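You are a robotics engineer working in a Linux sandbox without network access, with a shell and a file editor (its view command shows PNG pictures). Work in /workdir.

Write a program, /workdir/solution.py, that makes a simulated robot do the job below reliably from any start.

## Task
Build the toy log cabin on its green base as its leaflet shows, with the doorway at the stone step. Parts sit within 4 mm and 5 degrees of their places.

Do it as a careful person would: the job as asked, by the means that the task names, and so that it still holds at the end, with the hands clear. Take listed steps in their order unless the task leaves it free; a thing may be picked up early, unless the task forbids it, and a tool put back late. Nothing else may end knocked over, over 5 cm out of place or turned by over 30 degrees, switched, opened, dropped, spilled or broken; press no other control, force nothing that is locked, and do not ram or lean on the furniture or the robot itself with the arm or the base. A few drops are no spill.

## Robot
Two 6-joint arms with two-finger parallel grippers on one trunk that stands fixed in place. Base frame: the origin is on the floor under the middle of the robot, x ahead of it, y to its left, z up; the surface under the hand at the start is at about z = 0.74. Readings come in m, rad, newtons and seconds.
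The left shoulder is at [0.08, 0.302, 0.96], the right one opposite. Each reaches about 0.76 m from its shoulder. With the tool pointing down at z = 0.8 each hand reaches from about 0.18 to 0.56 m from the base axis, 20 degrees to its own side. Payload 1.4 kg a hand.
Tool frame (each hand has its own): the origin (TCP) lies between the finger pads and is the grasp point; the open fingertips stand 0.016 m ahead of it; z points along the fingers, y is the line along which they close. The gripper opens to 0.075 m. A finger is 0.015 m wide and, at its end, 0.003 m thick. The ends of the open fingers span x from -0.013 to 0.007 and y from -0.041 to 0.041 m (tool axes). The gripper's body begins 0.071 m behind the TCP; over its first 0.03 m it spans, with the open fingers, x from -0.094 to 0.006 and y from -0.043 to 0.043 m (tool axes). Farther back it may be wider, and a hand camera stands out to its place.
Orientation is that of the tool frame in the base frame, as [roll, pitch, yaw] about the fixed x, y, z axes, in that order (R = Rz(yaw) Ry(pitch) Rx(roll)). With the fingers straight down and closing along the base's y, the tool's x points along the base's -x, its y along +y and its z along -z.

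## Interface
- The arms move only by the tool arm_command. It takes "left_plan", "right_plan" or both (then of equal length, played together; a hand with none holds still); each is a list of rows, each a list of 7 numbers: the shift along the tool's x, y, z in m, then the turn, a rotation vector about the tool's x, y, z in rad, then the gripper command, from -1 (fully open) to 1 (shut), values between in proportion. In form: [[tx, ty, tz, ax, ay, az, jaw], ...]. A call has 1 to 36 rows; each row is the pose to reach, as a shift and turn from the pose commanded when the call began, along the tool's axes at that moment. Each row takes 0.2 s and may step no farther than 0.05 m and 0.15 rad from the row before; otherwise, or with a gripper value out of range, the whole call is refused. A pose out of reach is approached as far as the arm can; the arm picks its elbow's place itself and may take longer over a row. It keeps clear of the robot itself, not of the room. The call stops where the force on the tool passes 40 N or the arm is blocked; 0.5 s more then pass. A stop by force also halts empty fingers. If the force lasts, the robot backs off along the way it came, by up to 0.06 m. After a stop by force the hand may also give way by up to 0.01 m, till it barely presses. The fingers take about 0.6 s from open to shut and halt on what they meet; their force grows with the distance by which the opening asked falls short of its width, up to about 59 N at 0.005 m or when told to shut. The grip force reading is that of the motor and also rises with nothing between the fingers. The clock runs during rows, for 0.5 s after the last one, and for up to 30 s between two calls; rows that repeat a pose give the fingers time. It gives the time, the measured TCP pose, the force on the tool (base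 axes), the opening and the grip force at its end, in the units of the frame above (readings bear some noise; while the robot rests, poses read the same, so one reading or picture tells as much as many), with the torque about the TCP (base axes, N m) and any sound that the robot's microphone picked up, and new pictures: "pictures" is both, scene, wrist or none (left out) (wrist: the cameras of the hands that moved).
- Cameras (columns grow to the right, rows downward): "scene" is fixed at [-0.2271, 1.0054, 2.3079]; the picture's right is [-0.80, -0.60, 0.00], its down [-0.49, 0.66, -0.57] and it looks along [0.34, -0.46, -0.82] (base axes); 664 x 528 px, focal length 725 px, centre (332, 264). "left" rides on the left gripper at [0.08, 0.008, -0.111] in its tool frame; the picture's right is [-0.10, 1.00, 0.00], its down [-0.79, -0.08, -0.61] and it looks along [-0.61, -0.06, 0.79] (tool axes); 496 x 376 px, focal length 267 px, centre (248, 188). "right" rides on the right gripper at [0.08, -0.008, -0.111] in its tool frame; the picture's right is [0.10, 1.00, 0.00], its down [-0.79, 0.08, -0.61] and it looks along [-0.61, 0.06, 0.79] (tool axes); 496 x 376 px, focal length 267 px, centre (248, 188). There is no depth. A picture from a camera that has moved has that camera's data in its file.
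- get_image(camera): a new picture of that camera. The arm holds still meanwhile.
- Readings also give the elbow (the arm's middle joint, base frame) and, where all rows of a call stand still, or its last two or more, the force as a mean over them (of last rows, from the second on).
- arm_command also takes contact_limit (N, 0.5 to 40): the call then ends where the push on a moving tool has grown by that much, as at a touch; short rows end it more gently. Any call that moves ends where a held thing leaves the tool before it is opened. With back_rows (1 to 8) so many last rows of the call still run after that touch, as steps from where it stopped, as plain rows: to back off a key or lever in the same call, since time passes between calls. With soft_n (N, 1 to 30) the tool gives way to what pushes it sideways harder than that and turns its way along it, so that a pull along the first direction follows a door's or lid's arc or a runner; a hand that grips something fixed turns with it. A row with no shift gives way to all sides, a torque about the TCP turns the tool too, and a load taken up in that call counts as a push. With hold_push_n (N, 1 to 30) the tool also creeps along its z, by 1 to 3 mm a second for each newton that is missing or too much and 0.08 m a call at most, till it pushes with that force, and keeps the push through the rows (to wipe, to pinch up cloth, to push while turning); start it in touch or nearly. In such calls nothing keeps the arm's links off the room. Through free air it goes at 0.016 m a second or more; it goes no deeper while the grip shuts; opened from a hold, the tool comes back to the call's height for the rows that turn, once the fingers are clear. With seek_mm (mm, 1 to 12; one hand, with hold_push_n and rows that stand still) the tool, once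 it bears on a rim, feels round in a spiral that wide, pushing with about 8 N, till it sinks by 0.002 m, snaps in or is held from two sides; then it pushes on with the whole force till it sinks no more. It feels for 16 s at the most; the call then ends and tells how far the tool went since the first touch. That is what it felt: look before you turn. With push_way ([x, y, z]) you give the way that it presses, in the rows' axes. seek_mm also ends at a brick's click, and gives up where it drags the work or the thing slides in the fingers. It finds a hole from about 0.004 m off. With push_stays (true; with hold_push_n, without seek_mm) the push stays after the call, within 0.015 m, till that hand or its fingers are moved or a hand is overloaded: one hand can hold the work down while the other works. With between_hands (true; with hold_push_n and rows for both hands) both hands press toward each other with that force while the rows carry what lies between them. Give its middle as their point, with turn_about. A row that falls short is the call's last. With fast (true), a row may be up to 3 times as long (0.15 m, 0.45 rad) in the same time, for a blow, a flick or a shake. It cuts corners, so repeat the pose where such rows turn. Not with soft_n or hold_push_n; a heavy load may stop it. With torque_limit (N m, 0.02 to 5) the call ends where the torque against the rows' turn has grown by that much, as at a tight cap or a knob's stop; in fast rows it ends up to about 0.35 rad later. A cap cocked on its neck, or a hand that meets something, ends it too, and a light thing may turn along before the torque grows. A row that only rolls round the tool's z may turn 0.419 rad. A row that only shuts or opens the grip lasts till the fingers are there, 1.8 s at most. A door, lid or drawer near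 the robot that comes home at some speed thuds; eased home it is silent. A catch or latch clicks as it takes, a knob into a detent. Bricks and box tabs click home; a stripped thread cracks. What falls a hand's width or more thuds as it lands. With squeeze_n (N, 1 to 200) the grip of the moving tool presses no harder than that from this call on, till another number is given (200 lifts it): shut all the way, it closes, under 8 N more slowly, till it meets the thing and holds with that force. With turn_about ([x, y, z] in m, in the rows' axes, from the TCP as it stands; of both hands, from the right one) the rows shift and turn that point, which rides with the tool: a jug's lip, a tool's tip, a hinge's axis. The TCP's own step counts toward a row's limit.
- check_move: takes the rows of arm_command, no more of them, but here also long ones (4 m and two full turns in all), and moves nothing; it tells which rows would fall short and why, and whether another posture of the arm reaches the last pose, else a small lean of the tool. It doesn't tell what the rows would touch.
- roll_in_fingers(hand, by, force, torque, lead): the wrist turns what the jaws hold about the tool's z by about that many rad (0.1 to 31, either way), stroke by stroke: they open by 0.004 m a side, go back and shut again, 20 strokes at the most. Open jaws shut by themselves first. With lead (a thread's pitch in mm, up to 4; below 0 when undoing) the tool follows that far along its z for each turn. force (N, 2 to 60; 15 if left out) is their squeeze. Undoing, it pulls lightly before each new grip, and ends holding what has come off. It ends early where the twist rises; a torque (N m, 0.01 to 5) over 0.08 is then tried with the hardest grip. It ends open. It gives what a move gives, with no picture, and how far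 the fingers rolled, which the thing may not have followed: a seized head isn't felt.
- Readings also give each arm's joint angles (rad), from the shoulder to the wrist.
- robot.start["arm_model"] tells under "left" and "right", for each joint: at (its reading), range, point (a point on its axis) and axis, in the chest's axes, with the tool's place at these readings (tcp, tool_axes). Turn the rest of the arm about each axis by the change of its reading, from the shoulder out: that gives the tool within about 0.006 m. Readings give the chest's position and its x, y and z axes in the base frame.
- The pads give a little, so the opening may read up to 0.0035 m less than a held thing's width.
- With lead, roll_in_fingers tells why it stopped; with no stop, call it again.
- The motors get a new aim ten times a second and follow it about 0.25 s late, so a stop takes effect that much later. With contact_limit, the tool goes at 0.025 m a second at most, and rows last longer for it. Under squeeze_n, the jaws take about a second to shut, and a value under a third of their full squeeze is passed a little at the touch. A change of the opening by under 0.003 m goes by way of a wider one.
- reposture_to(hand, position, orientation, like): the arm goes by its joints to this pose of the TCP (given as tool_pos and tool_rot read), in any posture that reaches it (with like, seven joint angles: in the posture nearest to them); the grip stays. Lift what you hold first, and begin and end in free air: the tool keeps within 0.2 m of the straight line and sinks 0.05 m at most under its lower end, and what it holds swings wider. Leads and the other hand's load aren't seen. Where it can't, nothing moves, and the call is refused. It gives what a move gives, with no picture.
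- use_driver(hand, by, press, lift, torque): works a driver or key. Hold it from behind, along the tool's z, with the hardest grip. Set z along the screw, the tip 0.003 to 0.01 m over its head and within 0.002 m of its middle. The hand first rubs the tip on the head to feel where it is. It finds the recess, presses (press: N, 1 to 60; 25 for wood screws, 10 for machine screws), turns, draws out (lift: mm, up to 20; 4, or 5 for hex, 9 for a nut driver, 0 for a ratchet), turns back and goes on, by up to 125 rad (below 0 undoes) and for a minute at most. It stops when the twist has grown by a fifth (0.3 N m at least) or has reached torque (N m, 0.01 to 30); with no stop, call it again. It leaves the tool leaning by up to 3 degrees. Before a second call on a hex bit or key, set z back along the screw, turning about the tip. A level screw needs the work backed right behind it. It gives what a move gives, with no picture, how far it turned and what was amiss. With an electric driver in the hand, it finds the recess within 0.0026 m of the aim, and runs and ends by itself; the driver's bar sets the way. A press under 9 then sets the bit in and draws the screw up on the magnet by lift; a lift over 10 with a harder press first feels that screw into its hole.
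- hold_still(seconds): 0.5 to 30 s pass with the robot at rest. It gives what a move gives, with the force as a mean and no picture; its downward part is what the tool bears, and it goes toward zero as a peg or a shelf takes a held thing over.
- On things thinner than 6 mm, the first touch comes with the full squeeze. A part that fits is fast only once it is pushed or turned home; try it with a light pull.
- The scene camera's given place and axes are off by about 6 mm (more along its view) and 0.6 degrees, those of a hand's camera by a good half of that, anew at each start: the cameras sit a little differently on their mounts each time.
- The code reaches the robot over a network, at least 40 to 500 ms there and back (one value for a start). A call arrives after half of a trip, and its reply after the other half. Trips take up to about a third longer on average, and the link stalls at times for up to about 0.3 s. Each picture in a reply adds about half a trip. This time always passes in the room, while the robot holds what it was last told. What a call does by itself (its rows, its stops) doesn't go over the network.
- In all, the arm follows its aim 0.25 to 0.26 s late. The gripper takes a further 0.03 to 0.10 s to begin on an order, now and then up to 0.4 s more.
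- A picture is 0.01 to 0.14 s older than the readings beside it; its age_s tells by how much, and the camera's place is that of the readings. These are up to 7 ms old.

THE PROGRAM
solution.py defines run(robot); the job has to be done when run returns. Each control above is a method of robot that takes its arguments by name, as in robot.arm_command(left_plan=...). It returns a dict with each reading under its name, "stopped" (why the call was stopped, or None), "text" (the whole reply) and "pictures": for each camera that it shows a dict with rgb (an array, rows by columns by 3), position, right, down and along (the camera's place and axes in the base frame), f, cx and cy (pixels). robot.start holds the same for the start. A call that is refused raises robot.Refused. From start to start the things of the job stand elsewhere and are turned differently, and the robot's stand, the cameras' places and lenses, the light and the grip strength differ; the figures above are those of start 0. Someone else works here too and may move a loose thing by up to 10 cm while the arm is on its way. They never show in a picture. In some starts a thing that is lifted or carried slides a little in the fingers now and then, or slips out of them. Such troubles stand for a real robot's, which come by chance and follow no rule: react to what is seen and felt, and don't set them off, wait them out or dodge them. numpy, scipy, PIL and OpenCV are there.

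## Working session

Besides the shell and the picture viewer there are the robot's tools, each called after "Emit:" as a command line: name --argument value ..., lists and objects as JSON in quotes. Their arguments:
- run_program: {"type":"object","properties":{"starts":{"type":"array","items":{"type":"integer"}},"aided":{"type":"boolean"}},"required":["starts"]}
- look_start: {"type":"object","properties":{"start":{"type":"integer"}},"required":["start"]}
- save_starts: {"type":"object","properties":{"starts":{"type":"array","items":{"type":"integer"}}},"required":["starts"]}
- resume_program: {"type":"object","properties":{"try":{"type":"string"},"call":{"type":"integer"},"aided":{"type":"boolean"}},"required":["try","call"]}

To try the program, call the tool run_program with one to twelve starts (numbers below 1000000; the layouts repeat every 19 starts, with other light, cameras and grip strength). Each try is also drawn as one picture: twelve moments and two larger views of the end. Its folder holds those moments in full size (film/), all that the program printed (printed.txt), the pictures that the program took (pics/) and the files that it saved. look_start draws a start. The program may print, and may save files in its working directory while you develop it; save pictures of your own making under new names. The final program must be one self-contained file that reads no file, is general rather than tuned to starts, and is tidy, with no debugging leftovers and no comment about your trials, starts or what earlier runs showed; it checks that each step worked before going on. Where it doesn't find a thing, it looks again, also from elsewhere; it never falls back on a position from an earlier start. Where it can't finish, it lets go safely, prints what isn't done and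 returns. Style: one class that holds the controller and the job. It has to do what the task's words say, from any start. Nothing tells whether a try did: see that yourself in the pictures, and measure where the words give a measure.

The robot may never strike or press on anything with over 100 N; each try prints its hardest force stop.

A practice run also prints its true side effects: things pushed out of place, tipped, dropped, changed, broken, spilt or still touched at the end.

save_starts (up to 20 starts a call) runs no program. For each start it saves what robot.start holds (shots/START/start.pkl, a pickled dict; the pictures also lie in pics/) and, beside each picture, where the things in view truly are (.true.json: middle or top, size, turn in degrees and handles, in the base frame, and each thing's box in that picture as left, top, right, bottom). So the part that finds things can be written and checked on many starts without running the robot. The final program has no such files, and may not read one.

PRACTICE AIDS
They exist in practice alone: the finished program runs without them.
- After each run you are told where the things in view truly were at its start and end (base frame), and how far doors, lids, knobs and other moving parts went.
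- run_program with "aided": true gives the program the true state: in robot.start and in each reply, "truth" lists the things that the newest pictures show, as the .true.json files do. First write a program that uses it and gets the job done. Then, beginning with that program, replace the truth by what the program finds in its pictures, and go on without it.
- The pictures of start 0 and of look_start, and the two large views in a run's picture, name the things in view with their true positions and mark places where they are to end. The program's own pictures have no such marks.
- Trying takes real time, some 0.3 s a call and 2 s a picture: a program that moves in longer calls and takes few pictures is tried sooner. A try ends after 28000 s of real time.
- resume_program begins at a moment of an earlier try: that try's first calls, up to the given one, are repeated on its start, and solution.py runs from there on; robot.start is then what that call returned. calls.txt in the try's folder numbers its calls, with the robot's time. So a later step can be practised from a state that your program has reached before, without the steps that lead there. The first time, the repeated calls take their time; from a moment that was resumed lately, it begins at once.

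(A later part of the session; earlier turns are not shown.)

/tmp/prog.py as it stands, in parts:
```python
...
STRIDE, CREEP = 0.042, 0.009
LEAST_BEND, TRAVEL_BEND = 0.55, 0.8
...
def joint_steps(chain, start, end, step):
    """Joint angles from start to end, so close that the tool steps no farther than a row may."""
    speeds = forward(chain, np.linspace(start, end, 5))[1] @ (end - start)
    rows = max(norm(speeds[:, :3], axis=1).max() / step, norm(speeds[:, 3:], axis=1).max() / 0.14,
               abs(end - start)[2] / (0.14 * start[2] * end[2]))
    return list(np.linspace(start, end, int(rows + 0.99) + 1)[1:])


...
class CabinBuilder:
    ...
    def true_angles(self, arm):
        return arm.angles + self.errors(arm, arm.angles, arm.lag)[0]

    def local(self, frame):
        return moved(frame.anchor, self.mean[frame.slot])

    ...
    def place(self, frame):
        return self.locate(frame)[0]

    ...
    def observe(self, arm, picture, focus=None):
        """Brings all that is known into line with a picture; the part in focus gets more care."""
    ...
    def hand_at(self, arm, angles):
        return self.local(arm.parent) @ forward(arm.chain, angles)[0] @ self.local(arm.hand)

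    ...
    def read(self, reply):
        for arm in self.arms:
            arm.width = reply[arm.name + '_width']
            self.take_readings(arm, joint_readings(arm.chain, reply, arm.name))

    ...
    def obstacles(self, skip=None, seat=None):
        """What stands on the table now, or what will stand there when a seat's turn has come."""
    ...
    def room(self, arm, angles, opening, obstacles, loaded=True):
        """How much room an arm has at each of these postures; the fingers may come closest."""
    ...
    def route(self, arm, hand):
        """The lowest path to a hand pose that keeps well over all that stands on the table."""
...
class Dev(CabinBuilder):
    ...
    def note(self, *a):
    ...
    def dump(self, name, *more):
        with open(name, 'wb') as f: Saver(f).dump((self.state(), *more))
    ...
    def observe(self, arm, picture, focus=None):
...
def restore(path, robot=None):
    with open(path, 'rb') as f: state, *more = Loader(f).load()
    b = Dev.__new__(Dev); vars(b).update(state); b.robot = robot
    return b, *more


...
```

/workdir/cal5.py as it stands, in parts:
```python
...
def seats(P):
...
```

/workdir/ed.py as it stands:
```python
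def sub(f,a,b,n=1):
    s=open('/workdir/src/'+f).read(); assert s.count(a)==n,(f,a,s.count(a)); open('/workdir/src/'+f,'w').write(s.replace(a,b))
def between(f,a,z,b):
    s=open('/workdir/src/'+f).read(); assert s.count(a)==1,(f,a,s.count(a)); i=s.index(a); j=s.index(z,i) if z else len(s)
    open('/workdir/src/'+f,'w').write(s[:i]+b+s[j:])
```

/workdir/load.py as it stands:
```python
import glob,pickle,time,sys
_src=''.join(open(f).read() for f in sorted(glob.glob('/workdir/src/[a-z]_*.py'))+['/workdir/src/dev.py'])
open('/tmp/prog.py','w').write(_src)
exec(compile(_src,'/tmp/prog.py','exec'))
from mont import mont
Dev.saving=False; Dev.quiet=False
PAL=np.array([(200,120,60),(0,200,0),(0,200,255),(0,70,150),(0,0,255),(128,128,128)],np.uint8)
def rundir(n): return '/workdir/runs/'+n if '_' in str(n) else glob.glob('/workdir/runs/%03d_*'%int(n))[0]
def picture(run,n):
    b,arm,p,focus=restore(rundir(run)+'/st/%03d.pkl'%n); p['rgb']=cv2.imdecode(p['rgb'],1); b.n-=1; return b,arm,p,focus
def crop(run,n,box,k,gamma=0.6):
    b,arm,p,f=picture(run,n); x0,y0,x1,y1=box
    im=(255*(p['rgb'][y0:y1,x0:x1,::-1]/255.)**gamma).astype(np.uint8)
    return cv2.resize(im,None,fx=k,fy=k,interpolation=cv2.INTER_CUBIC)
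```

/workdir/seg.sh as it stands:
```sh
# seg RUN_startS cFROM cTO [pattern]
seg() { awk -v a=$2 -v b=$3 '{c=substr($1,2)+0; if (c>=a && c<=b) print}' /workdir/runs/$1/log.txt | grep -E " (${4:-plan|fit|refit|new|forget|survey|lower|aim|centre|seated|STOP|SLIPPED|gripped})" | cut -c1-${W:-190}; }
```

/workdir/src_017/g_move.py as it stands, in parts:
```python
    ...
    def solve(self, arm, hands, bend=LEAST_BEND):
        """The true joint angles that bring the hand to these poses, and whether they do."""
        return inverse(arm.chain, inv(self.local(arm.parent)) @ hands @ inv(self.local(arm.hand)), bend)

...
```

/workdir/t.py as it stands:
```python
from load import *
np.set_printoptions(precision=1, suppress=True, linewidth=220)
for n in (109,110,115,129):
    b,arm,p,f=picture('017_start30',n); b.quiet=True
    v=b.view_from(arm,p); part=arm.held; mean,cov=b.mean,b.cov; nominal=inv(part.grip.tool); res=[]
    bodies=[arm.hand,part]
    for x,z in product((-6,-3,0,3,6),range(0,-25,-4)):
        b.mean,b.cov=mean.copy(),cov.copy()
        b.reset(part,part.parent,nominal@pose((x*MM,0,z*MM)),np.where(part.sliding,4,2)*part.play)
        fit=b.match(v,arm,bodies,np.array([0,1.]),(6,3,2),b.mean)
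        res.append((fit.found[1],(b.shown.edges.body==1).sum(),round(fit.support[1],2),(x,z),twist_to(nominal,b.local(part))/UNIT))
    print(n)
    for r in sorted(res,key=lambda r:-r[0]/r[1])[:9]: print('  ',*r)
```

View /workdir/v/a.png

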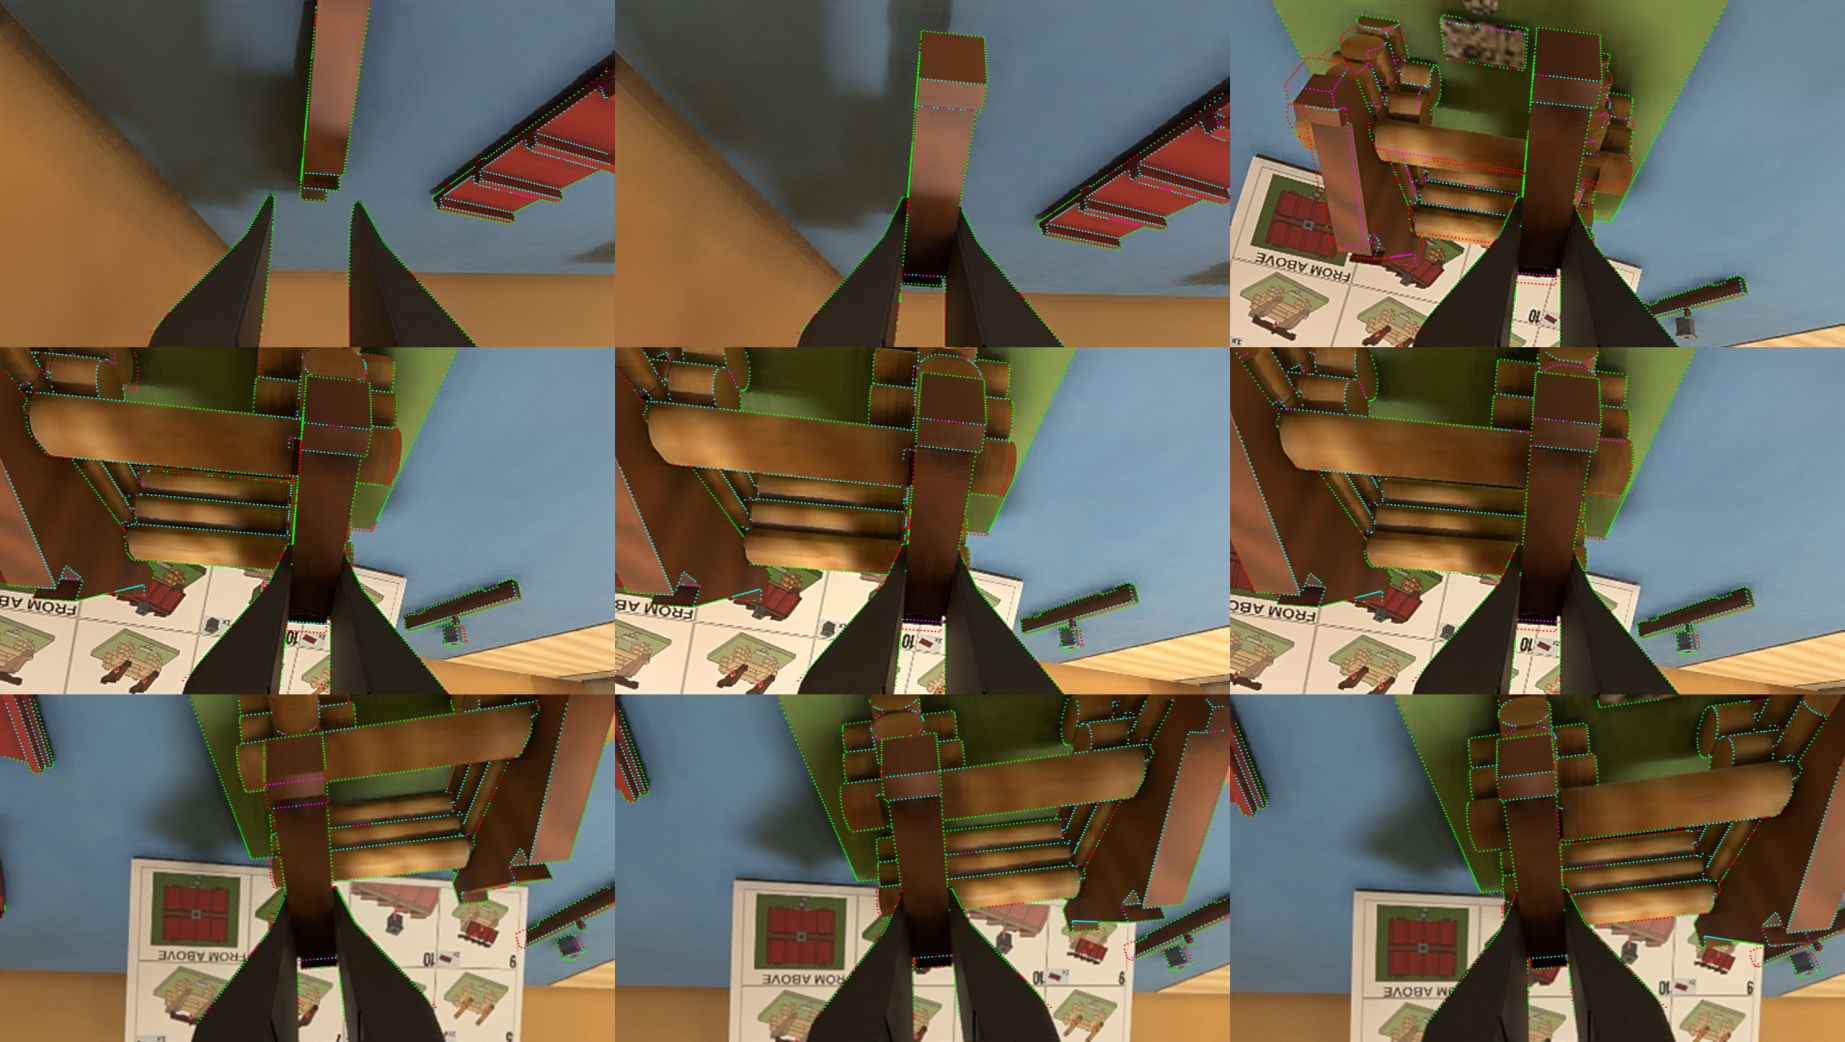

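```bash
cd /workdir && . ./seg.sh; W=170 seg 017_start30 374 377 "drive|fit|miss"; sed -i 's/for n in (109,110,115,129)/for n in (149,156,165,189,190)/; s/bodies=\[arm.hand,part\]/bodies=[arm.hand,part]+[q for q in b.things() if q is not part and (q is b.base or q.parent is b.base)]/; s/np.array(\[0,1.\])/1.*(np.arange(len(bodies))==1)/; s/product((-6,-3,0,3,6),range(0,-25,-4))/product((-5,0,5),range(0,-21,-4))/; s/\[:9\]/[:6]/' t.py; python3 t.py
```

```text
c374 p148 drive 5 [ 0 -1 -1  1  0  0] [-0.   3.7  0.5 -5.6 -0.  -0. ] 
c374 p149 fit han:0.53 gab:0.91 roo:0.73
c375 p149 drive 30 [ 1  1 -1 -1  1  1] [  8.9  -5.1 -17.8 165.2   5.1   4. ] 
c375 p150 fit han:0.8 bas:0.76 med:0.21 med:0.25 gab:0.09/0.06 gab:0.3 med:0.53 lon:0.24 lon:0.67 sho:1.0 lon:0.38 sho:0.81 lon:0.1/0.08 med:0.28 sho:0.65 sho:0.43 rid:0.
c375 p150 miss [-40.  -16.3  -2.3  -4.3   6.9  -0.1] [-57.4 -27.4  -1.2  -2.9   7.1  -0.1]
c375 p150 miss [-40.  -16.3  -2.3  -4.3   6.9  -0.1] [-57.4 -27.4  -1.2  -2.9   7.1  -0.1]
c376 p150 drive 5 [ 0  1 -1  1  0  0] [ 0.   1.1  4.   8.6 -0.   0. ] 
c376 p151 fit han:0.74 bas:0.16 med:0.32 med:0.58 gab:0.13 gab:0.32 med:0.51 lon:0.27/0.11 lon:0.97/0.04 sho:0.34 lon:0.69 sho:0.83 lon:0.27 med:0.65 sho:0.39 sho:0.72 ri
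c377 p151 drive 15 [-1  1 -1  1  1 -1] [  0.1  -5.1  20.  -16.5   0.8  -2.9] 
c377 p152 fit han:0.7 bas:0.31 med:0.66 med:0.61 gab:0.32 gab:0.41 med:0.43 lon:0.33/0.18 lon:0.96/0.11 sho:0.14/0.08 lon:0.55 sho:0.57 lon:0.17 med:0.0 chi:0.87/0.24 sho
c377 p152 miss [-1.  -4.  -8.1 -0.4  0.4  0.1] [-3.6 -8.2 -4.1 -0.6  1.1  0.2]
c377 p152 miss [-1.  -4.  -8.1 -0.4  0.4  0.1] [-3.6 -8.2 -4.1 -0.6  1.1  0.2]
149
   268.0 284 0.84 (0, 0) [-1.7  0.2  1.6  0.4  1.3 -0.2]
   175.0 193 0.67 (-5, -4) [-3.3  0.1 -1.8  1.3  0.3 -0.3]
   197.0 228 0.52 (0, -4) [-2.4  0.1 -2.6  1.3 -0.8 -0.2]
   232.0 289 0.05 (-5, 0) [-1.6  0.2  1.4  0.2 -0.1 -0.2]
   155.0 204 0.24 (-5, -8) [-2.1  0.1 -6.6  1.4 -3.2 -0.1]
   230.0 307 0.33 (5, -4) [ 5.5  0.2 -3.6  0.3 -0.7 -0.2]
156
   253.0 296 0.53 (-5, -4) [-2.6  0.2 -2.8  0.1 -0.4 -0.3]
   149.0 178 0.41 (0, 0) [-0.8  0.2 -2.  -0.5 -1.  -0.2]
   227.0 279 0.67 (-5, -8) [-1.9  0.1 -5.8  0.1 -2.6 -0.3]
   137.0 175 0.35 (-5, 0) [-2.1  0.2 -0.8 -0.6  0.6 -0.3]
   220.0 313 0.05 (0, -4) [-0.7  0.2 -3.1 -0.4 -1.4 -0.3]
   187.0 288 0.16 (0, -8) [ 0.5  0.2 -7.   0.4  0.9 -0.2]
165
   148.0 177 0.53 (-5, -4) [-2.5  0.1 -2.4 -0.2  0.8 -0.1]
   191.0 231 0.5 (-5, -8) [-3.8 -0.3 -7.2  0.3 -1.3 -0.1]
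   239.0 312 0.39 (0, 0) [-2.3  0.  -1.8 -0.4  1.1 -0.1]
   193.0 303 0.08 (0, -4) [-1.7 -0.1 -4.9  0.1  0.4  0.1]
   181.0 292 0.28 (0, -8) [ 0.1 -0.6 -6.7  0.   0.3  0.5]
   140.0 228 0.25 (0, -12) [ -0.9  -0.7 -11.4   0.8  -2.    0.6]
189
   136.0 157 0.76 (5, -4) [ 6.5  0.1 -1.9 -0.  -4.6  0.1]
   134.0 158 0.78 (0, 0) [ 5.7  0.1 -1.5  0.1 -4.3  0.2]
   126.0 160 0.73 (5, -8) [ 8.4  0.1 -7.5  0.  -2.2  0.2]
   109.0 160 0.38 (0, -4) [ 3.1  0.2 -4.6  0.  -0.7  0.2]
   95.0 159 0.26 (5, -12) [  5.9  -0.  -11.4   0.1   1.6  -0. ]
   89.0 153 0.14 (5, 0) [ 6.9  0.2 -2.3  0.1 -1.1  0.2]
190
   110.0 161 0.52 (0, 0) [ 3.   0.3 -1.  -0.  -1.5  0.4]
   110.0 163 0.31 (0, -4) [ 2.5  0.2 -4.  -0.  -0.6  0.3]
   105.0 160 0.52 (5, -4) [ 4.7  0.1 -2.3 -0.  -2.2  0.2]
   104.0 159 0.3 (5, -12) [  3.9  -0.1 -10.2   0.4   2.2   0. ]
   93.0 149 0.24 (5, 0) [ 5.6  0.4 -0.  -0.3  0.5  0.5]
   109.0 179 0.39 (-5, -8) [-4.   0.1 -7.3 -0.5 -0.2  0.5]
```

```bash
cd /workdir && grep -h " travel " runs/017_start*/log.txt | awk '{print $4, ($5==0?0:($5<20?"<20":($5<100?"<100":">=100")))}' | sort | uniq -c | sort -k2n | tail -22; cat > t.py <<'E'
from load import *
np.set_printoptions(precision=3, suppress=True, linewidth=220)
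b,arm,p,f=picture('017_start30',149); b.quiet=True; b.observe(arm,p,f); part=arm.held; seat=b.seats[13]
b2,arm2,_,_=picture('017_start30',152); hand=b2.place(arm2.hand)
path=np.vstack([b.true_angles(arm),b.route(arm,hand)])
A=np.linspace(path[:-1],path[1:],4,axis=1).reshape(-1,6)
R=b.room(arm,A,arm.width,b.obstacles()); H=b.hand_at(arm,A)
for a,r,h in zip(A,R,H): print(a,h[:3,3],(h@b.local(part))[:3,3],round(r*1000))
print([(q.kind,b.place(q)[:3,3]) for q in b.parts if q.kind=='gable'])
E
python3 t.py
```

```text
    828 1 0
     90 2 0
     60 3 0
     17 4 0
     66 5 0
     27 6 0
     12 7 0
      3 8 0
      1 9 0
      7 27 <20
      8 27 <100
     53 27 >=100
[-0.187  0.996  1.056  0.61   1.565 -0.015] [ 0.62  -0.4    0.809] [ 0.64  -0.404  0.773] 40
[-0.188  0.996  1.056  0.61   1.565 -0.016] [ 0.62  -0.401  0.809] [ 0.64  -0.404  0.773] 40
[-0.189  0.996  1.056  0.61   1.564 -0.016] [ 0.62  -0.401  0.809] [ 0.64  -0.405  0.773] 40
[-0.189  0.996  1.056  0.61   1.564 -0.017] [ 0.62  -0.402  0.809] [ 0.64  -0.405  0.773] 40
[-0.189  0.996  1.056  0.61   1.564 -0.017] [ 0.62  -0.402  0.809] [ 0.64  -0.405  0.773] 40
[-0.189  0.979  0.971  0.837  1.564 -0.017] [ 0.593 -0.396  0.831] [ 0.609 -0.399  0.793] 40
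[-0.189  0.961  0.885  1.065  1.564 -0.017] [ 0.563 -0.391  0.858] [ 0.574 -0.393  0.817] 40
[-0.189  0.944  0.8    1.292  1.564 -0.017] [ 0.53  -0.384  0.888] [ 0.536 -0.385  0.846] 40
[-0.189  0.944  0.8    1.292  1.564 -0.017] [ 0.53  -0.384  0.888] [ 0.536 -0.385  0.846] 40
[-0.189  0.871  0.8    1.34   1.564 -0.017] [ 0.522 -0.383  0.92 ] [ 0.529 -0.384  0.879] 40
[-0.189  0.798  0.8    1.388  1.564 -0.017] [ 0.512 -0.381  0.952] [ 0.52  -0.382  0.911] 40
[-0.189  0.726  0.8    1.436  1.564 -0.017] [ 0.5   -0.378  0.983] [ 0.508 -0.38   0.942] 40
[-0.189  0.726  0.8    1.436  1.564 -0.017] [ 0.5   -0.378  0.983] [ 0.508 -0.38   0.942] 40
[-0.075  0.726  0.8    1.436  1.592  0.034] [ 0.506 -0.331  0.983] [ 0.515 -0.333  0.942] 40
[0.039 0.726 0.8   1.436 1.619 0.084] [ 0.507 -0.284  0.983] [ 0.516 -0.286  0.942] 40
[0.153 0.726 0.8   1.436 1.646 0.135] [ 0.503 -0.236  0.983] [ 0.512 -0.238  0.942] 40
[0.153 0.726 0.8   1.436 1.646 0.135] [ 0.503 -0.236  0.983] [ 0.512 -0.238  0.942] 40
[0.267 0.726 0.8   1.436 1.674 0.185] [ 0.494 -0.19   0.982] [ 0.504 -0.192  0.942] 40
[0.382 0.726 0.8   1.436 1.701 0.235] [ 0.48  -0.144  0.982] [ 0.49  -0.146  0.942] 40
[0.496 0.726 0.8   1.436 1.728 0.285] [ 0.461 -0.1    0.982] [ 0.472 -0.102  0.942] 40
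[0.496 0.726 0.8   1.436 1.728 0.285] [ 0.461 -0.1    0.982] [ 0.472 -0.102  0.942] 40
[0.612 0.726 0.8   1.436 1.756 0.334] [ 0.437 -0.058  0.982] [ 0.449 -0.06   0.942] 40
[0.729 0.726 0.8   1.436 1.784 0.384] [ 0.409 -0.018  0.982] [ 0.422 -0.02   0.942] 40
[0.845 0.726 0.8   1.436 1.811 0.434] [0.377 0.018 0.982] [0.391 0.017 0.942] 40
[0.845 0.726 0.8   1.436 1.811 0.434] [0.377 0.018 0.982] [0.391 0.017 0.942] 40
[0.845 0.796 0.8   1.395 1.811 0.441] [0.384 0.026 0.951] [0.397 0.024 0.911] 40
[0.845 0.867 0.8   1.355 1.811 0.447] [0.389 0.033 0.92 ] [0.402 0.03  0.88 ] 28
[0.845 0.938 0.8   1.315 1.811 0.454] [0.394 0.037 0.888] [0.405 0.034 0.848] 3
[0.845 0.938 0.8   1.315 1.811 0.454] [0.394 0.037 0.888] [0.405 0.034 0.848] 3
[0.845 0.995 0.734 1.21  1.811 0.458] [0.417 0.065 0.877] [0.432 0.064 0.838] 8
[0.845 1.053 0.668 1.104 1.811 0.462] [0.441 0.091 0.869] [0.458 0.094 0.831] 1
[0.845 1.11  0.602 0.999 1.811 0.467] [0.463 0.117 0.864] [0.483 0.123 0.827] 6
[0.845 1.11  0.602 0.999 1.811 0.467] [0.463 0.117 0.864] [0.483 0.123 0.827] 6
[0.845 1.11  0.602 0.999 1.811 0.467] [0.463 0.117 0.864] [0.483 0.123 0.827] 6
[0.845 1.11  0.602 0.999 1.811 0.467] [0.463 0.117 0.864] [0.483 0.123 0.827] 6
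[0.845 1.11  0.602 0.999 1.811 0.467] [0.463 0.117 0.864] [0.483 0.123 0.827] 6
[('gable', array([0.515, 0.019, 0.812])), ('gable', array([ 0.64 , -0.404,  0.773]))]
```

```bash
cd /workdir && cat > rt.py <<'E'
from load import *
import os,re
# replay the travels of a run: least room along the path, beyond what the ends have
np.set_printoptions(precision=3, suppress=True, linewidth=220)
out=[]; t0=time.time()
for r in sys.argv[2:]:
    L=open('runs/%s/log.txt'%r).read().split('\n')
    ns=sorted({int(l.split()[1][1:]) for l in L if ' travel ' in l})
    for n in ns:
        if n<12 or not os.path.exists('runs/%s/st/%03d.pkl'%(r,n+1)): continue
        b,arm,_,_=restore('runs/%s/st/%03d.pkl'%(r,n)); b2,arm2,_,_=restore('runs/%s/st/%03d.pkl'%(r,n+1))
        arm=[a for a in b.arms if a.name==arm2.name][0]
        if bool(arm.held)!=bool(arm2.held): continue
        b.quiet=True; b.lines=[]; arm.opening=arm2.opening; t=time.time()
        path=np.vstack([b.true_angles(arm),b.route(arm,b2.place(arm2.hand))]); t=time.time()-t
        A=np.linspace(path[:-1],path[1:],9,axis=1).reshape(-1,6)
        R=b.room(arm,A,max(arm.opening,arm.width),b.obstacles())
        steps=sum(len(joint_steps(arm.chain,a,c,STRIDE)) for a,c in zip(path,path[1:]))
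        out.append((r,n,arm.name,arm.held.kind if arm.held else '',round(R.min()*1000),round(R[0]*1000),round(R[-1]*1000),round(R.argmin()/9,1),steps,b.lines[-1].split(' ',3)[3],round(t,2)))
pickle.dump(out,open(sys.argv[1],'wb'))
bad=[o for o in out if o[4]<min(10,o[5]-2,o[6]-2)]
print(len(out),'travels',len(bad),'tight; rows',np.mean([o[8] for o in out]).round(1),'time',np.mean([o[-1] for o in out]).round(2))
for o in bad: print(*o)
E
(python3 rt.py /tmp/r0a.pkl 017_start30 017_start29 017_start15 017_start7 017_start14 > /tmp/a.txt &  python3 rt.py /tmp/r0b.pkl 017_start32 017_start46 017_start17 017_start18 017_start28 > /tmp/b.txt; wait); cat /tmp/a.txt /tmp/b.txt
```

```text
297 travels 10 tight; rows 15.4 time 0.15
017_start30 194 left  7 20 17 7.2 20 5 0 0.18
017_start29 30 left  -1 13 12 7.4 23 27 29 0.81
017_start29 32 left short log 0 12 3 1.4 26 27 28 0.75
017_start29 75 left  -2 15 5 7.4 23 27 50 0.92
017_start14 12 left  -88 40 -77 7.4 15 27 1425 1.04
017_start14 13 left  8 14 40 1.4 19 27 0 0.71
017_start14 15 left  -4 40 6 7.4 13 27 92 0.75
017_start14 56 left  -5 40 3 7.4 23 27 76 0.94
017_start14 70 left  -3 12 8 7.4 22 27 63 0.8
017_start14 72 left short log -4 5 6 1.4 26 27 88 0.82
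336 travels 2 tight; rows 15.5 time 0.14
017_start32 17 right  -16 -7 26 3.8 15 27 608 1.1
017_start28 26 left  2 12 14 7.4 23 27 11 1.14
```

```bash
cd /workdir && cat > t.py <<'E'
from ed import *
between('g_move.py','''        bend = LEAST_BEND if near else TRAVEL_BEND''','''        self.note('travel',''','''        bend, lows = LEAST_BEND if near else TRAVEL_BEND, self.solve(arm, ends)[0]
        wanted = np.full(7, 0.008 if near else 0.016)
        wanted[[0, -1]] = np.minimum(wanted[0], self.room(arm, lows, opening, obstacles) - 0.002)
        routes = []
        for pull, height in product((0, 0.06, 0.14), floor + np.arange(0, 0.17, 0.02)):
            tops = ends.copy()
            tops[:, 2, 3] = np.maximum(ends[:, 2, 3], height)
            highs = self.solve(arm, tops)[0]
            vias = self.hand_at(arm, np.linspace(*self.solve(arm, tops, bend)[0], 4))
            vias[:, 2, 3] = np.linspace(*tops[:, 2, 3], 4)
            vias[:, 0, 3] -= np.clip(vias[:, 0, 3] - 0.42, 0, pull)
            path = np.vstack([lows[0], highs[0], self.solve(arm, vias, bend)[0], highs[1], lows[1]])
            rooms = self.room(arm, np.linspace(path[:-1], path[1:], 7).reshape(-1, 6), opening, obstacles)
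            routes.append((np.maximum(wanted - rooms.reshape(7, -1), 0).sum(), path))
            if routes[-1][0] == 0:
                break
        path = np.vstack([min(routes, key=lambda route: route[0])[1], goal])
''')
E
python3 t.py; (python3 rt.py /tmp/r1a.pkl 017_start30 017_start29 017_start15 017_start7 017_start14 > /tmp/a.txt &  python3 rt.py /tmp/r1b.pkl 017_start32 017_start46 017_start17 017_start18 017_start28 > /tmp/b.txt; wait); cat /tmp/a.txt /tmp/b.txt; cat > t.py <<'E'
from load import *
np.set_printoptions(precision=3, suppress=True, linewidth=220)
b,arm,p,f=picture('017_start30',149); b.quiet=True; b.observe(arm,p,f); part=arm.held; seat=b.seats[13]
b2,arm2,_,_=picture('017_start30',152); hand=b2.place(arm2.hand); b.quiet=False
path=np.vstack([b.true_angles(arm),b.route(arm,hand)])
A=np.linspace(path[:-1],path[1:],3,axis=1)[:,1:].reshape(-1,6)
R=b.room(arm,A,arm.width,b.obstacles()); H=b.hand_at(arm,A)
for a,r,h in zip(A,R,H): print(a,h[:3,3],(h@b.local(part))[:3,3],round(r*1000))
E
python3 t.py
```

```text
297 travels 6 tight; rows 16.2 time 0.21
017_start30 78 right  9 14 17 0.9 18 3 0 0.16
017_start29 75 left  -2 15 5 7.4 23 27 65 1.11
017_start15 129 right  3 15 8 7.6 35 27 12 1.2
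017_start15 131 right gable -5 -2 7 1.2 35 27 7 1.14
017_start7 81 right  7 11 15 0.9 19 3 0 0.14
017_start14 12 left  -82 40 -77 7.4 12 27 1443 1.09
336 travels 1 tight; rows 15.7 time 0.16
017_start32 17 right  -16 -7 26 3.8 15 27 608 1.02
c0 p149 travel 7 0
[-0.188  0.996  1.056  0.61   1.565 -0.016] [ 0.62  -0.401  0.809] [ 0.64  -0.404  0.773] 40
[-0.189  0.996  1.056  0.61   1.564 -0.017] [ 0.62  -0.401  0.809] [ 0.64  -0.405  0.773] 40
[-0.189  0.965  0.803  0.886  1.564 -0.017] [ 0.624 -0.402  0.888] [ 0.645 -0.405  0.852] 40
[-0.189  0.934  0.55   1.161  1.564 -0.017] [ 0.608 -0.398  0.966] [ 0.629 -0.402  0.929] 40
[-0.189  0.868  0.675  1.247  1.564 -0.017] [ 0.568 -0.391  0.956] [ 0.583 -0.394  0.917] 40
[-0.189  0.803  0.8    1.332  1.564 -0.017] [ 0.525 -0.383  0.95 ] [ 0.535 -0.385  0.91 ] 40
[-0.017  0.803  0.8    1.346  1.605  0.061] [ 0.53  -0.308  0.95 ] [ 0.539 -0.31   0.909] 40
[0.154 0.803 0.8   1.36  1.646 0.138] [ 0.522 -0.233  0.95 ] [ 0.531 -0.235  0.909] 40
[0.326 0.803 0.8   1.373 1.688 0.215] [ 0.502 -0.161  0.949] [ 0.512 -0.163  0.908] 40
[0.497 0.803 0.8   1.387 1.729 0.292] [ 0.472 -0.093  0.949] [ 0.482 -0.096  0.908] 40
[0.671 0.803 0.8   1.4   1.77  0.37 ] [ 0.431 -0.031  0.949] [ 0.442 -0.034  0.908] 23
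[0.845 0.803 0.8   1.413 1.811 0.447] [0.381 0.023 0.949] [0.393 0.021 0.908] 38
[0.845 0.857 0.675 1.308 1.811 0.457] [0.412 0.06  0.958] [0.429 0.062 0.919] 40
[0.845 0.91  0.55  1.203 1.811 0.467] [0.442 0.094 0.973] [0.463 0.102 0.938] 40
[0.845 1.01  0.576 1.101 1.811 0.467] [0.454 0.108 0.919] [0.475 0.115 0.884] 40
[0.845 1.11  0.602 0.999 1.811 0.467] [0.463 0.117 0.864] [0.483 0.123 0.827] 6
[0.845 1.11  0.602 0.999 1.811 0.467] [0.463 0.117 0.864] [0.483 0.123 0.827] 6
[0.845 1.11  0.602 0.999 1.811 0.467] [0.463 0.117 0.864] [0.483 0.123 0.827] 6
```

```bash
cd /workdir && . ./seg.sh; P="plan|lower|aim|centre|seated|STOP|SLIPPED|gripped"; W=130 seg 017_start29 264 465 "$P"; echo; W=130 seg 017_start30 492 628 "$P"; echo;  W=130 seg 017_start15 325 430 "$P"
```

```text
c264 p123 seated gable [ 0.3 -1.  -0.3  0.6 -0.   0.1] [-0.243, -0.232] 0.73
c264 p123 plan gable right 0.0 [0.498, -0.321] (-14, 0, 0, 10, 0, 0) seat 13
c267 p124 gripped 17.5 of 17.8
c280 p129 lower [-1.3 -1.   0.9 -0.8  1.3 -0.2] 0.69
c280 p129 centre [ 1.5  1.  -0.   0.  -0.   0.2]
c282 p130 centre [-0.3 -0.9 -0.   0.  -0.  -0.4]
c284 p131 seated gable [-0.1  0.4 -0.4 -0.5 -0.  -0.1] [-0.46, -0.414] 0.8
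c284 p131 seated gable [ 0.5 -0.9 -0.4  0.2 -0.3  0. ] [-0.606, -0.15] 0.66
c285 p132 seated gable [-0.2  0.7 -0.1 -0.3  0.   0.3] [-0.074, -0.128] 0.58
c285 p132 seated gable [ 0.4 -1.3 -0.3 -0.1 -0.   0.2] [-0.323, -0.273] 0.76
c285 p132 plan ridge beam left 0.0 [0.524, 0.281] (-14, 0, 0, 0, 0, 0) seat 14
c289 p133 gripped 11.7 of 12.0
c303 p138 lower [ 0.3  1.5 12.4 -1.9 -0.8  0.2] 0.97
c303 p138 aim [0.315, 1.47] [0.0, 0.0]
c325 p143 lower [-0.3  2.2 11.7 -3.3  0.1  0.2] 0.93
c325 p143 aim [-0.318, 2.23] [0.0, 0.0]
c336 p147 lower [-0.8 -0.9  5.5 -1.3  0.5  0. ] 0.94
c342 p149 lower [ 0.4 -0.2  2.7 -1.5  0.1 -0. ] 0.97
c342 p149 centre [-0.7  1.  -0.   0.  -0.   0.4]
c344 p150 seated ridge beam [ 1.4 -0.4  0.8  1.  -3.5 -0. ] [-2.557, 4.211] 0.66
c345 p151 seated ridge beam [ 1.3  0.5  1.8  1.2 -3.2 -0.6] [-1.222, 4.887] 0.91
c346 p152 seated ridge beam [ 1.6 -0.   1.5  0.6 -2.7 -0.4] [-0.987, 4.181] 0.95
c346 p152 plan ridge beam left 0.0 [0.362, 0.109] (-14, 0, 0, 0, 0, 0) seat 14
c349 p153 gripped 11.5 of 12.0
c361 p158 lower [ 1.6  0.9  9.  -2.  -0.2 -0.2] 0.71
c368 p160 lower [ 0.4  1.1  6.1 -0.5 -0.6  0.2] 0.72
c368 p160 aim [0.378, 1.091] [0.0, 0.0]
c371 p162 lower [-1.  -0.9  7.5 -1.9  0.3 -0.3] 0.71
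c379 p164 lower [ 0.2  1.   5.9 -1.8  0.1  0.2] 0.72
c379 p164 aim [0.241, 0.977] [0.0, -0.25]
c386 p167 lower [-0.6 -0.8  7.6 -3.5  0.8 -0.5] 0.73
c394 p169 lower [-3.1  0.6  3.  -0.6  1.1 -0.5] 0.74
c394 p169 aim [-3.076, 0.374] [0.0, -0.25]
c406 p173 lower [-0.5 -0.9  6.8 -2.8  0.4 -0.6] 0.74
c413 p175 lower [-4.2  0.7  2.6  0.1  1.4 -0.3] 0.73
c413 p175 aim [-4.172, 0.419] [0.0, -0.25]
c421 p178 lower [-1.4 -0.7  6.7 -2.5 -0.  -0.4] 0.73
c431 p180 lower [-3.3  0.6  3.  -2.2  1.2  0.4] 0.73
c431 p180 aim [-3.26, 0.382] [0.25, -0.25]
c450 p185 lower [-1.2 -0.3  8.6 -3.8  1.2 -0.3] 0.73
c458 p187 lower [-3.8  0.7  2.4 -0.5  0.9 -0.4] 0.72
c458 p187 centre [ 4.4 -0.6 -0.   0.  -0.  -0.8]
c460 p188 centre [ 1.5 -0.1 -0.   0.  -0.  -0.3]
c462 p189 centre [ 0.6  0.1 -0.   0.  -0.  -0. ]
c464 p190 seated ridge beam [-0.3  0.5 -1.   0.4  0.3  0.8] [-0.512, -1.07] 0.55
c465 p191 seated ridge beam [-0.5  1.2 -0.9  1.2 -0.3  0.4] [-0.968, -0.415] 0.93
c465 p191 plan roof panel left 0.8 [0.444, -0.108] (0, 0, 90, 30, 0, 0) seat 15

c492 p194 seated gable [ 1.   0.2  0.3  0.   0.1 -0.2] [0.252, 0.113] 0.81
c492 p194 plan ridge beam left 1.5 [0.663, 0.411] (-14, 0, 0, 30, 0, 0) seat 14
c497 p196 gripped 11.3 of 12.0
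c506 p200 lower [ 0.8 -0.9 12.5  0.5 -3.   0.1] 0.68
c506 p200 aim [0.796, -0.945] [-0.25, 0.0]
c523 p205 lower [-0.5  0.7 10.3  3.7 -0.6 -0.1] 0.58
c523 p205 aim [-0.76, 0.704] [0.25, 0.0]
c541 p210 lower [ 0.2  0.5  8.5  4.4 -1.5 -0. ] 0.55
c549 p212 lower [-0.5 -0.2  5.1  1.   0.2  0.1] 0.8
c549 p212 aim [-0.268, -0.214] [1.25, 0.0]
c557 p215 lower [-0.2  0.9  7.   1.8 -1.   0.1] 0.62
c564 p217 lower [-0.5 -0.6  3.  -0.1  1.1 -0. ] 0.7
c564 p217 aim [0.773, -0.574] [1.5, 0.25]
c572 p220 lower [-0.3  0.4  8.7  0.8  0.7 -0.2] 0.72
c580 p222 lower [0.3 0.4 3.4 1.1 0.3 0.1] 0.37
c580 p222 aim [1.788, 0.664] [-1.75, 0.0]
c587 p225 lower [0.6 0.6 5.5 1.1 0.3 0.1] 0.81
c594 p227 lower [ 0.   0.   5.3  1.1  0.1 -0. ] 0.75
c594 p227 aim [-1.747, 0.014] [1.5, 0.0]
c609 p231 lower [-0.1  0.8  6.6  2.9 -0.6  0.1] 0.67
c619 p234 lower [-0.2  0.7  0.5  3.1 -0.6  0.1] 0.7
c619 p234 centre [-4.   1.  -0.  -0.   0.   0.6]
c621 p235 centre [-2.6  1.1 -0.  -0.   0.  -0.1]
c623 p236 centre [-2.   0.9 -0.  -0.   0.  -0.5]
c627 p238 seated ridge beam [ 1.  -0.2 -0.2 -0.   0.1  0.1] [-0.137, -0.289] 0.84
c628 p239 seated ridge beam [ 0.1 -0.5 -0.8  0.6 -0.2  0.1] [-0.922, -0.596] 0.73
c628 p239 plan roof panel right 7.2 [0.511, -0.217] (0, 0, 90, 0, 0, 0) [0.39, -0.16]

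c325 p141 seated gable [-0.3  1.3 -0.4  1.1  0.1  0.5] [-0.232, -0.39] 0.69
c325 p141 plan ridge beam left 8.4 [0.699, 0.379] (0, 0, 90, 45, 0, 0) seat 14
c329 p142 gripped 5.8 of 6.5
c346 p148 lower [-0.8  0.  13.1  0.2  1.3 -0.2] 0.61
c346 p148 aim [-0.811, 0.061] [0.0, -0.75]
c361 p152 lower [-1.2 -0.3  9.4  2.   1.1  0.1] 0.52
c361 p152 aim [-1.222, -1.063] [0.25, 1.0]
c381 p157 lower [ 0.1  0.2 10.3  3.1  1.1 -0. ] 0.49
c381 p157 aim [0.322, 1.174] [0.5, -0.5]
c404 p162 lower [-0.9  0.9  7.9  4.   1.4 -0.1] 0.5
c426 p166 lower [-0.6  0.5  2.3  4.4  1.   0. ] 0.44
c426 p166 centre [-0.3  1.1 -0.  -0.  -0.   0.9]
c429 p168 seated ridge beam [ 0.7 -1.2 -1.4 -0.4  0.7 -1.2] [-0.706, -2.027] 0.79
c430 p169 seated ridge beam [ 0.2 -0.3 -0.1  0.7  0.2 -0.8] [0.089, -0.291] 0.58
c430 p169 plan roof panel right 1.6 [0.556, -0.331] (0, 0, 90, 40, 0, 0) seat 15
```

```bash
cd /workdir && . ./seg.sh; W=150 seg 017_start29 380 413 "miss|drive|seen|lower|aim" | awk '!(/ miss / && $0==prev) {print} {prev=$0}'
```

```text
c380 p164 drive 4 [ 0 -1 -1  1  0  0] [ 0.  -3.6  4.7 -5.3  0.  -0. ] 
c380 p165 seen left 3.8s [-0.1  0.1  0.1  0.  -0.1 -0. ] held [-0.1 -0.1 -0.3  0.1 -0.6 -0.3]
c380 p165 miss [ 0.8  0.  -2.   2.6 -0.7 -0.3] [ 1.6  1.1 -1.   1.4 -1.1 -1. ]
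c381 p165 drive 2 [ 0  1  0 -1 -1 -1] [-0.   7.1 -0.   2.5 -0.8 -3.3] 
c381 p165 miss [-0.3 -0.7  1.6  3.1 -0.6  0.2] [-0.8 -2.8  0.8  1.4 -0.5  0.9]
c382 p165 drive 2 [ 0 -1  0  1  0  1] [ 0.   3.5 -0.   0.3  0.  -2.4] 
c382 p165 miss [ 0.4 -0.2  0.7  3.1 -0.7  0.1] [ 0.4 -0.9  0.3  1.5 -0.8  0.3]
c383 p165 drive 2 [ 0  0  0  0 -1  1] [ 0.   0.   0.  -0.  -1.1 -0.5] 
c383 p165 miss [-0.5 -0.2  0.9  3.1 -0.5 -0. ] [-0.9 -1.   0.5  1.5 -0.5 -0.1]
c384 p165 drive 1 [0 0 0 0 0 0] [-0.  0. -0.  0.  0. -0.] 
c384 p166 seen left 1.3s [ 0.4 -0.3  0.1  0.1  0.1  0.1] held [-0.1 -0.1 -0.2  0.1 -0.5 -0.3]
c384 p166 miss [ 0.3  0.2  1.   3.1 -0.7  0. ] [ 0.2  0.   0.5  1.5 -0.7  0.1]
c385 p166 drive 4 [0 1 0 0 0 0] [-0.  -0.1 -0.  -0.   0.  -0. ] 
c386 p166 drive 1 [0 0 0 0 0 0] [-0. -0. -0.  0. -0. -0.] 
c386 p167 seen left 1.7s [-0.1 -0.  -0.   0.  -0.   0.1] held [-0.1 -0.3 -0.2  0.  -0.6 -0.5]
c386 p167 lower [-0.6 -0.8  7.6 -3.5  0.8 -0.5] 0.73
c386 p167 miss [ 1.1  1.5 -1.   3.9 -1.1  0.5] [ 1.8  2.4 -0.5  2.  -1.4  1. ]
c387 p167 drive 2 [ 1 -1  1 -1  1  1] [-3.7  8.3 -9.5 10.  -1.7  0.4] 
c387 p167 miss [ 1.  -0.3  0.5  0.9 -0.3 -0.3] [ 1.3 -0.6  0.2  0.4 -0.3 -0.5]
c388 p167 drive 2 [ 0  0  0  0 -1 -1] [-0.   0.   0.  -0.   7.1  6. ] 
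c388 p167 miss [ 1.3  0.1  1.2  1.  -0.3 -0.2] [ 1.6 -0.2  0.6  0.4 -0.2 -0.4]
c389 p167 drive 2 [ 0 -1  0  0 -1 -1] [-0.   1.4 -0.   0.   2.9  2. ] 
c389 p167 miss [ 0.7  0.3  0.3  1.  -0.1  0.1] [ 0.9  0.4  0.1  0.5 -0.   0.1]
c390 p167 drive 1 [0 0 0 0 0 0] [-0. -0.  0. -0. -0. -0.] 
c390 p168 seen left 2.1s [-0.4  0.4 -0.2 -0.  -0.2  0.1] held [-0.1 -0.1 -0.2  0.1 -0.6 -0.5]
c390 p168 miss [-0.5 -0.8 -2.4  0.6  0.5  0.1] [-0.1 -0.5 -1.2  0.5  0.3  0.3]
c391 p168 drive 2 [0 1 0 0 0 0] [ -0.  -12.8  -0.    0.    0.   -0. ] 
c392 p168 drive 2 [0 1 0 0 0 0] [ -0.  -16.1  -0.    0.    0.   -0. ] 
c393 p168 drive 2 [0 1 0 0 0 0] [ -0.  -16.1  -0.    0.    0.   -0. ] 
c394 p168 drive 1 [0 0 0 0 0 0] [-0. -0. -0.  0.  0. -0.] 
c394 p169 seen left 1.9s [ 0.5 -0.3  0.4  0.   0.2 -0. ] held [ 0.1 -0.2 -0.2  0.2 -0.7 -0.5]
c394 p169 lower [-3.1  0.6  3.  -0.6  1.1 -0.5] 0.74
c394 p169 aim [-3.076, 0.374] [0.0, -0.25]
c395 p169 drive 4 [ 0 -1 -1  1  0  0] [ 0.  -4.3 -4.5  2.4  0.   0. ] 
c395 p170 seen left 1.9s [-0.2  0.2  0.2 -0.1 -0.   0. ] held [ 0.  -0.  -0.2  0.1 -0.5 -0.3]
c395 p170 miss [ 3.5 -0.4 -4.3  1.2 -1.8  0.3] [ 5.8  1.4 -2.2  0.9 -2.8  1.3]
c396 p170 drive 2 [-1  1  0 -1 -1 -1] [ 1.2  0.6  0.  -3.8 -3.  -2.5] 
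c396 p170 miss [-1.4 -0.3  0.3  2.2  0.   0.3] [-2.1 -1.2  0.2  1.1  0.   1. ]
c397 p170 drive 2 [0 0 0 1 1 1] [-0.  -0.  -0.   5.2 -1.  -1.2] 
c397 p170 miss [ 0.8  1.  -0.1  2.5 -0.5 -0. ] [ 1.2  2.8 -0.1  1.2 -0.6 -0.2]
c398 p170 drive 2 [ 0  0  0 -1  0  0] [-0.  0. -0.  3.  0.  0.] 
c398 p170 miss [ 0.3 -0.2 -0.2  2.2 -0.4 -0.1] [ 0.5 -0.5 -0.1  1.1 -0.5 -0.4]
c399 p170 drive 1 [0 0 0 0 0 0] [-0. -0. -0.  0.  0.  0.] 
c399 p171 seen left 2.0s [ 0.3 -0.5 -0.   0.1  0.   0. ] held [ 0.  -0.1 -0.2  0.1 -0.4 -0.3]
c399 p171 miss [ 1.   0.7 -0.3  2.4 -0.5 -0.2] [ 1.4  2.  -0.2  1.2 -0.7 -0.6]
c400 p171 drive 2 [ 0  0  0 -1 -1 -1] [ 0.  -0.   0.  -0.4 -1.5  0.3] 
c400 p171 miss [-0.5 -0.1 -0.3  2.3 -0.1  0.1] [-0.7  0.  -0.1  1.1 -0.2  0.2]
c401 p171 drive 2 [0 0 0 0 1 1] [ 0.   0.  -0.   0.   5.8  4.3] 
c401 p171 miss [ 0.8 -0.2 -0.5  2.1 -0.5 -0.3] [ 1.3 -0.4 -0.2  1.1 -0.7 -1.2]
c402 p171 drive 2 [ 0  0  0  0 -1 -1] [-0.   0.  -0.   0.  -3.5  2.5] 
c402 p171 miss [-0.4  0.4 -0.2  2.4 -0.2 -0. ] [-0.5  1.2 -0.1  1.2 -0.2 -0.2]
c403 p171 drive 2 [ 0  0  0  0  1 -1] [-0.  -0.  -0.  -0.  -1.3 -2.8] 
c403 p171 miss [ 0.  -0.1 -0.4  2.3 -0.3  0.2] [ 0.1 -0.1 -0.2  1.2 -0.4  0.9]
c404 p171 drive 1 [0 0 0 0 0 0] [ 0. -0.  0. -0. -0.  0.] 
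c404 p172 seen left 2.0s [-0.2  0.1 -0.1 -0.  -0.1 -0.1] held [-0.   0.  -0.2  0.1 -0.4 -0.2]
c404 p172 miss [-0.4 -0.4 -0.5  2.2 -0.2  0. ] [-0.5 -0.7 -0.3  1.1 -0.3  0.1]
c405 p172 drive 4 [0 1 0 0 0 0] [-0.   2.3  0.   0.  -0.   0. ] 
c406 p172 drive 1 [0 0 0 0 0 0] [-0. -0.  0. -0. -0. -0.] 
c406 p173 seen left 1.9s [ 0.1  0.3  0.  -0.1  0.   0.1] held [-0.  -0.3 -0.1  0.1 -0.6 -0.5]
c406 p173 lower [-0.5 -0.9  6.8 -2.8  0.4 -0.6] 0.74
c406 p173 miss [ 1.   1.6 -0.2  3.3 -0.6  0.6] [ 1.4  2.3 -0.1  1.7 -0.8  1.2]
c407 p173 drive 2 [ 1 -1  1 -1  1  1] [ 1.2 -3.1  7.1  2.7  0.1 -1.7] 
c407 p173 miss [ 1.2  2.5  0.4  0.7 -0.3  0.1] [ 1.6  3.4  0.2  0.3 -0.3  0.3]
c408 p173 drive 2 [ 0  0  0 -1  1  1] [-0.   0.   0.   1.   0.9  4.4] 
c408 p173 miss [ 0.6  0.5  0.8  0.2 -0.2 -0.3] [ 0.6  0.5  0.4  0.  -0.1 -0.5]
c409 p173 drive 1 [0 0 0 0 0 0] [-0. -0.  0.  0. -0. -0.] 
c409 p174 seen left 2.0s [ 0.4  0.2 -0.4  0.   0.  -0. ] held [ 0.1 -0.1 -0.1  0.1 -0.6 -0.6]
c409 p174 miss [ 0.8  0.4  0.5  0.3 -0.1  0.1] [ 1.   0.4  0.2  0.1 -0.1  0.3]
c410 p174 drive 2 [0 1 0 0 0 0] [  0.  -13.9   0.    0.    0.    0. ] 
c411 p174 drive 2 [0 1 0 0 0 0] [ -0.  -11.3  -0.    0.    0.   -0. ] 
c412 p174 drive 2 [0 1 0 0 0 0] [ -0. -17.  -0.   0.   0.   0.] 
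c413 p174 drive 1 [0 0 0 0 0 0] [-0. -0. -0. -0.  0. -0.] 
c413 p175 seen left 1.5s [-0.1 -0.2  0.2 -0.   0.1  0. ] held [ 0.2 -0.2 -0.1  0.1 -0.6 -0.5]
c413 p175 lower [-4.2  0.7  2.6  0.1  1.4 -0.3] 0.73
c413 p175 aim [-4.172, 0.419] [0.0, -0.25]
```

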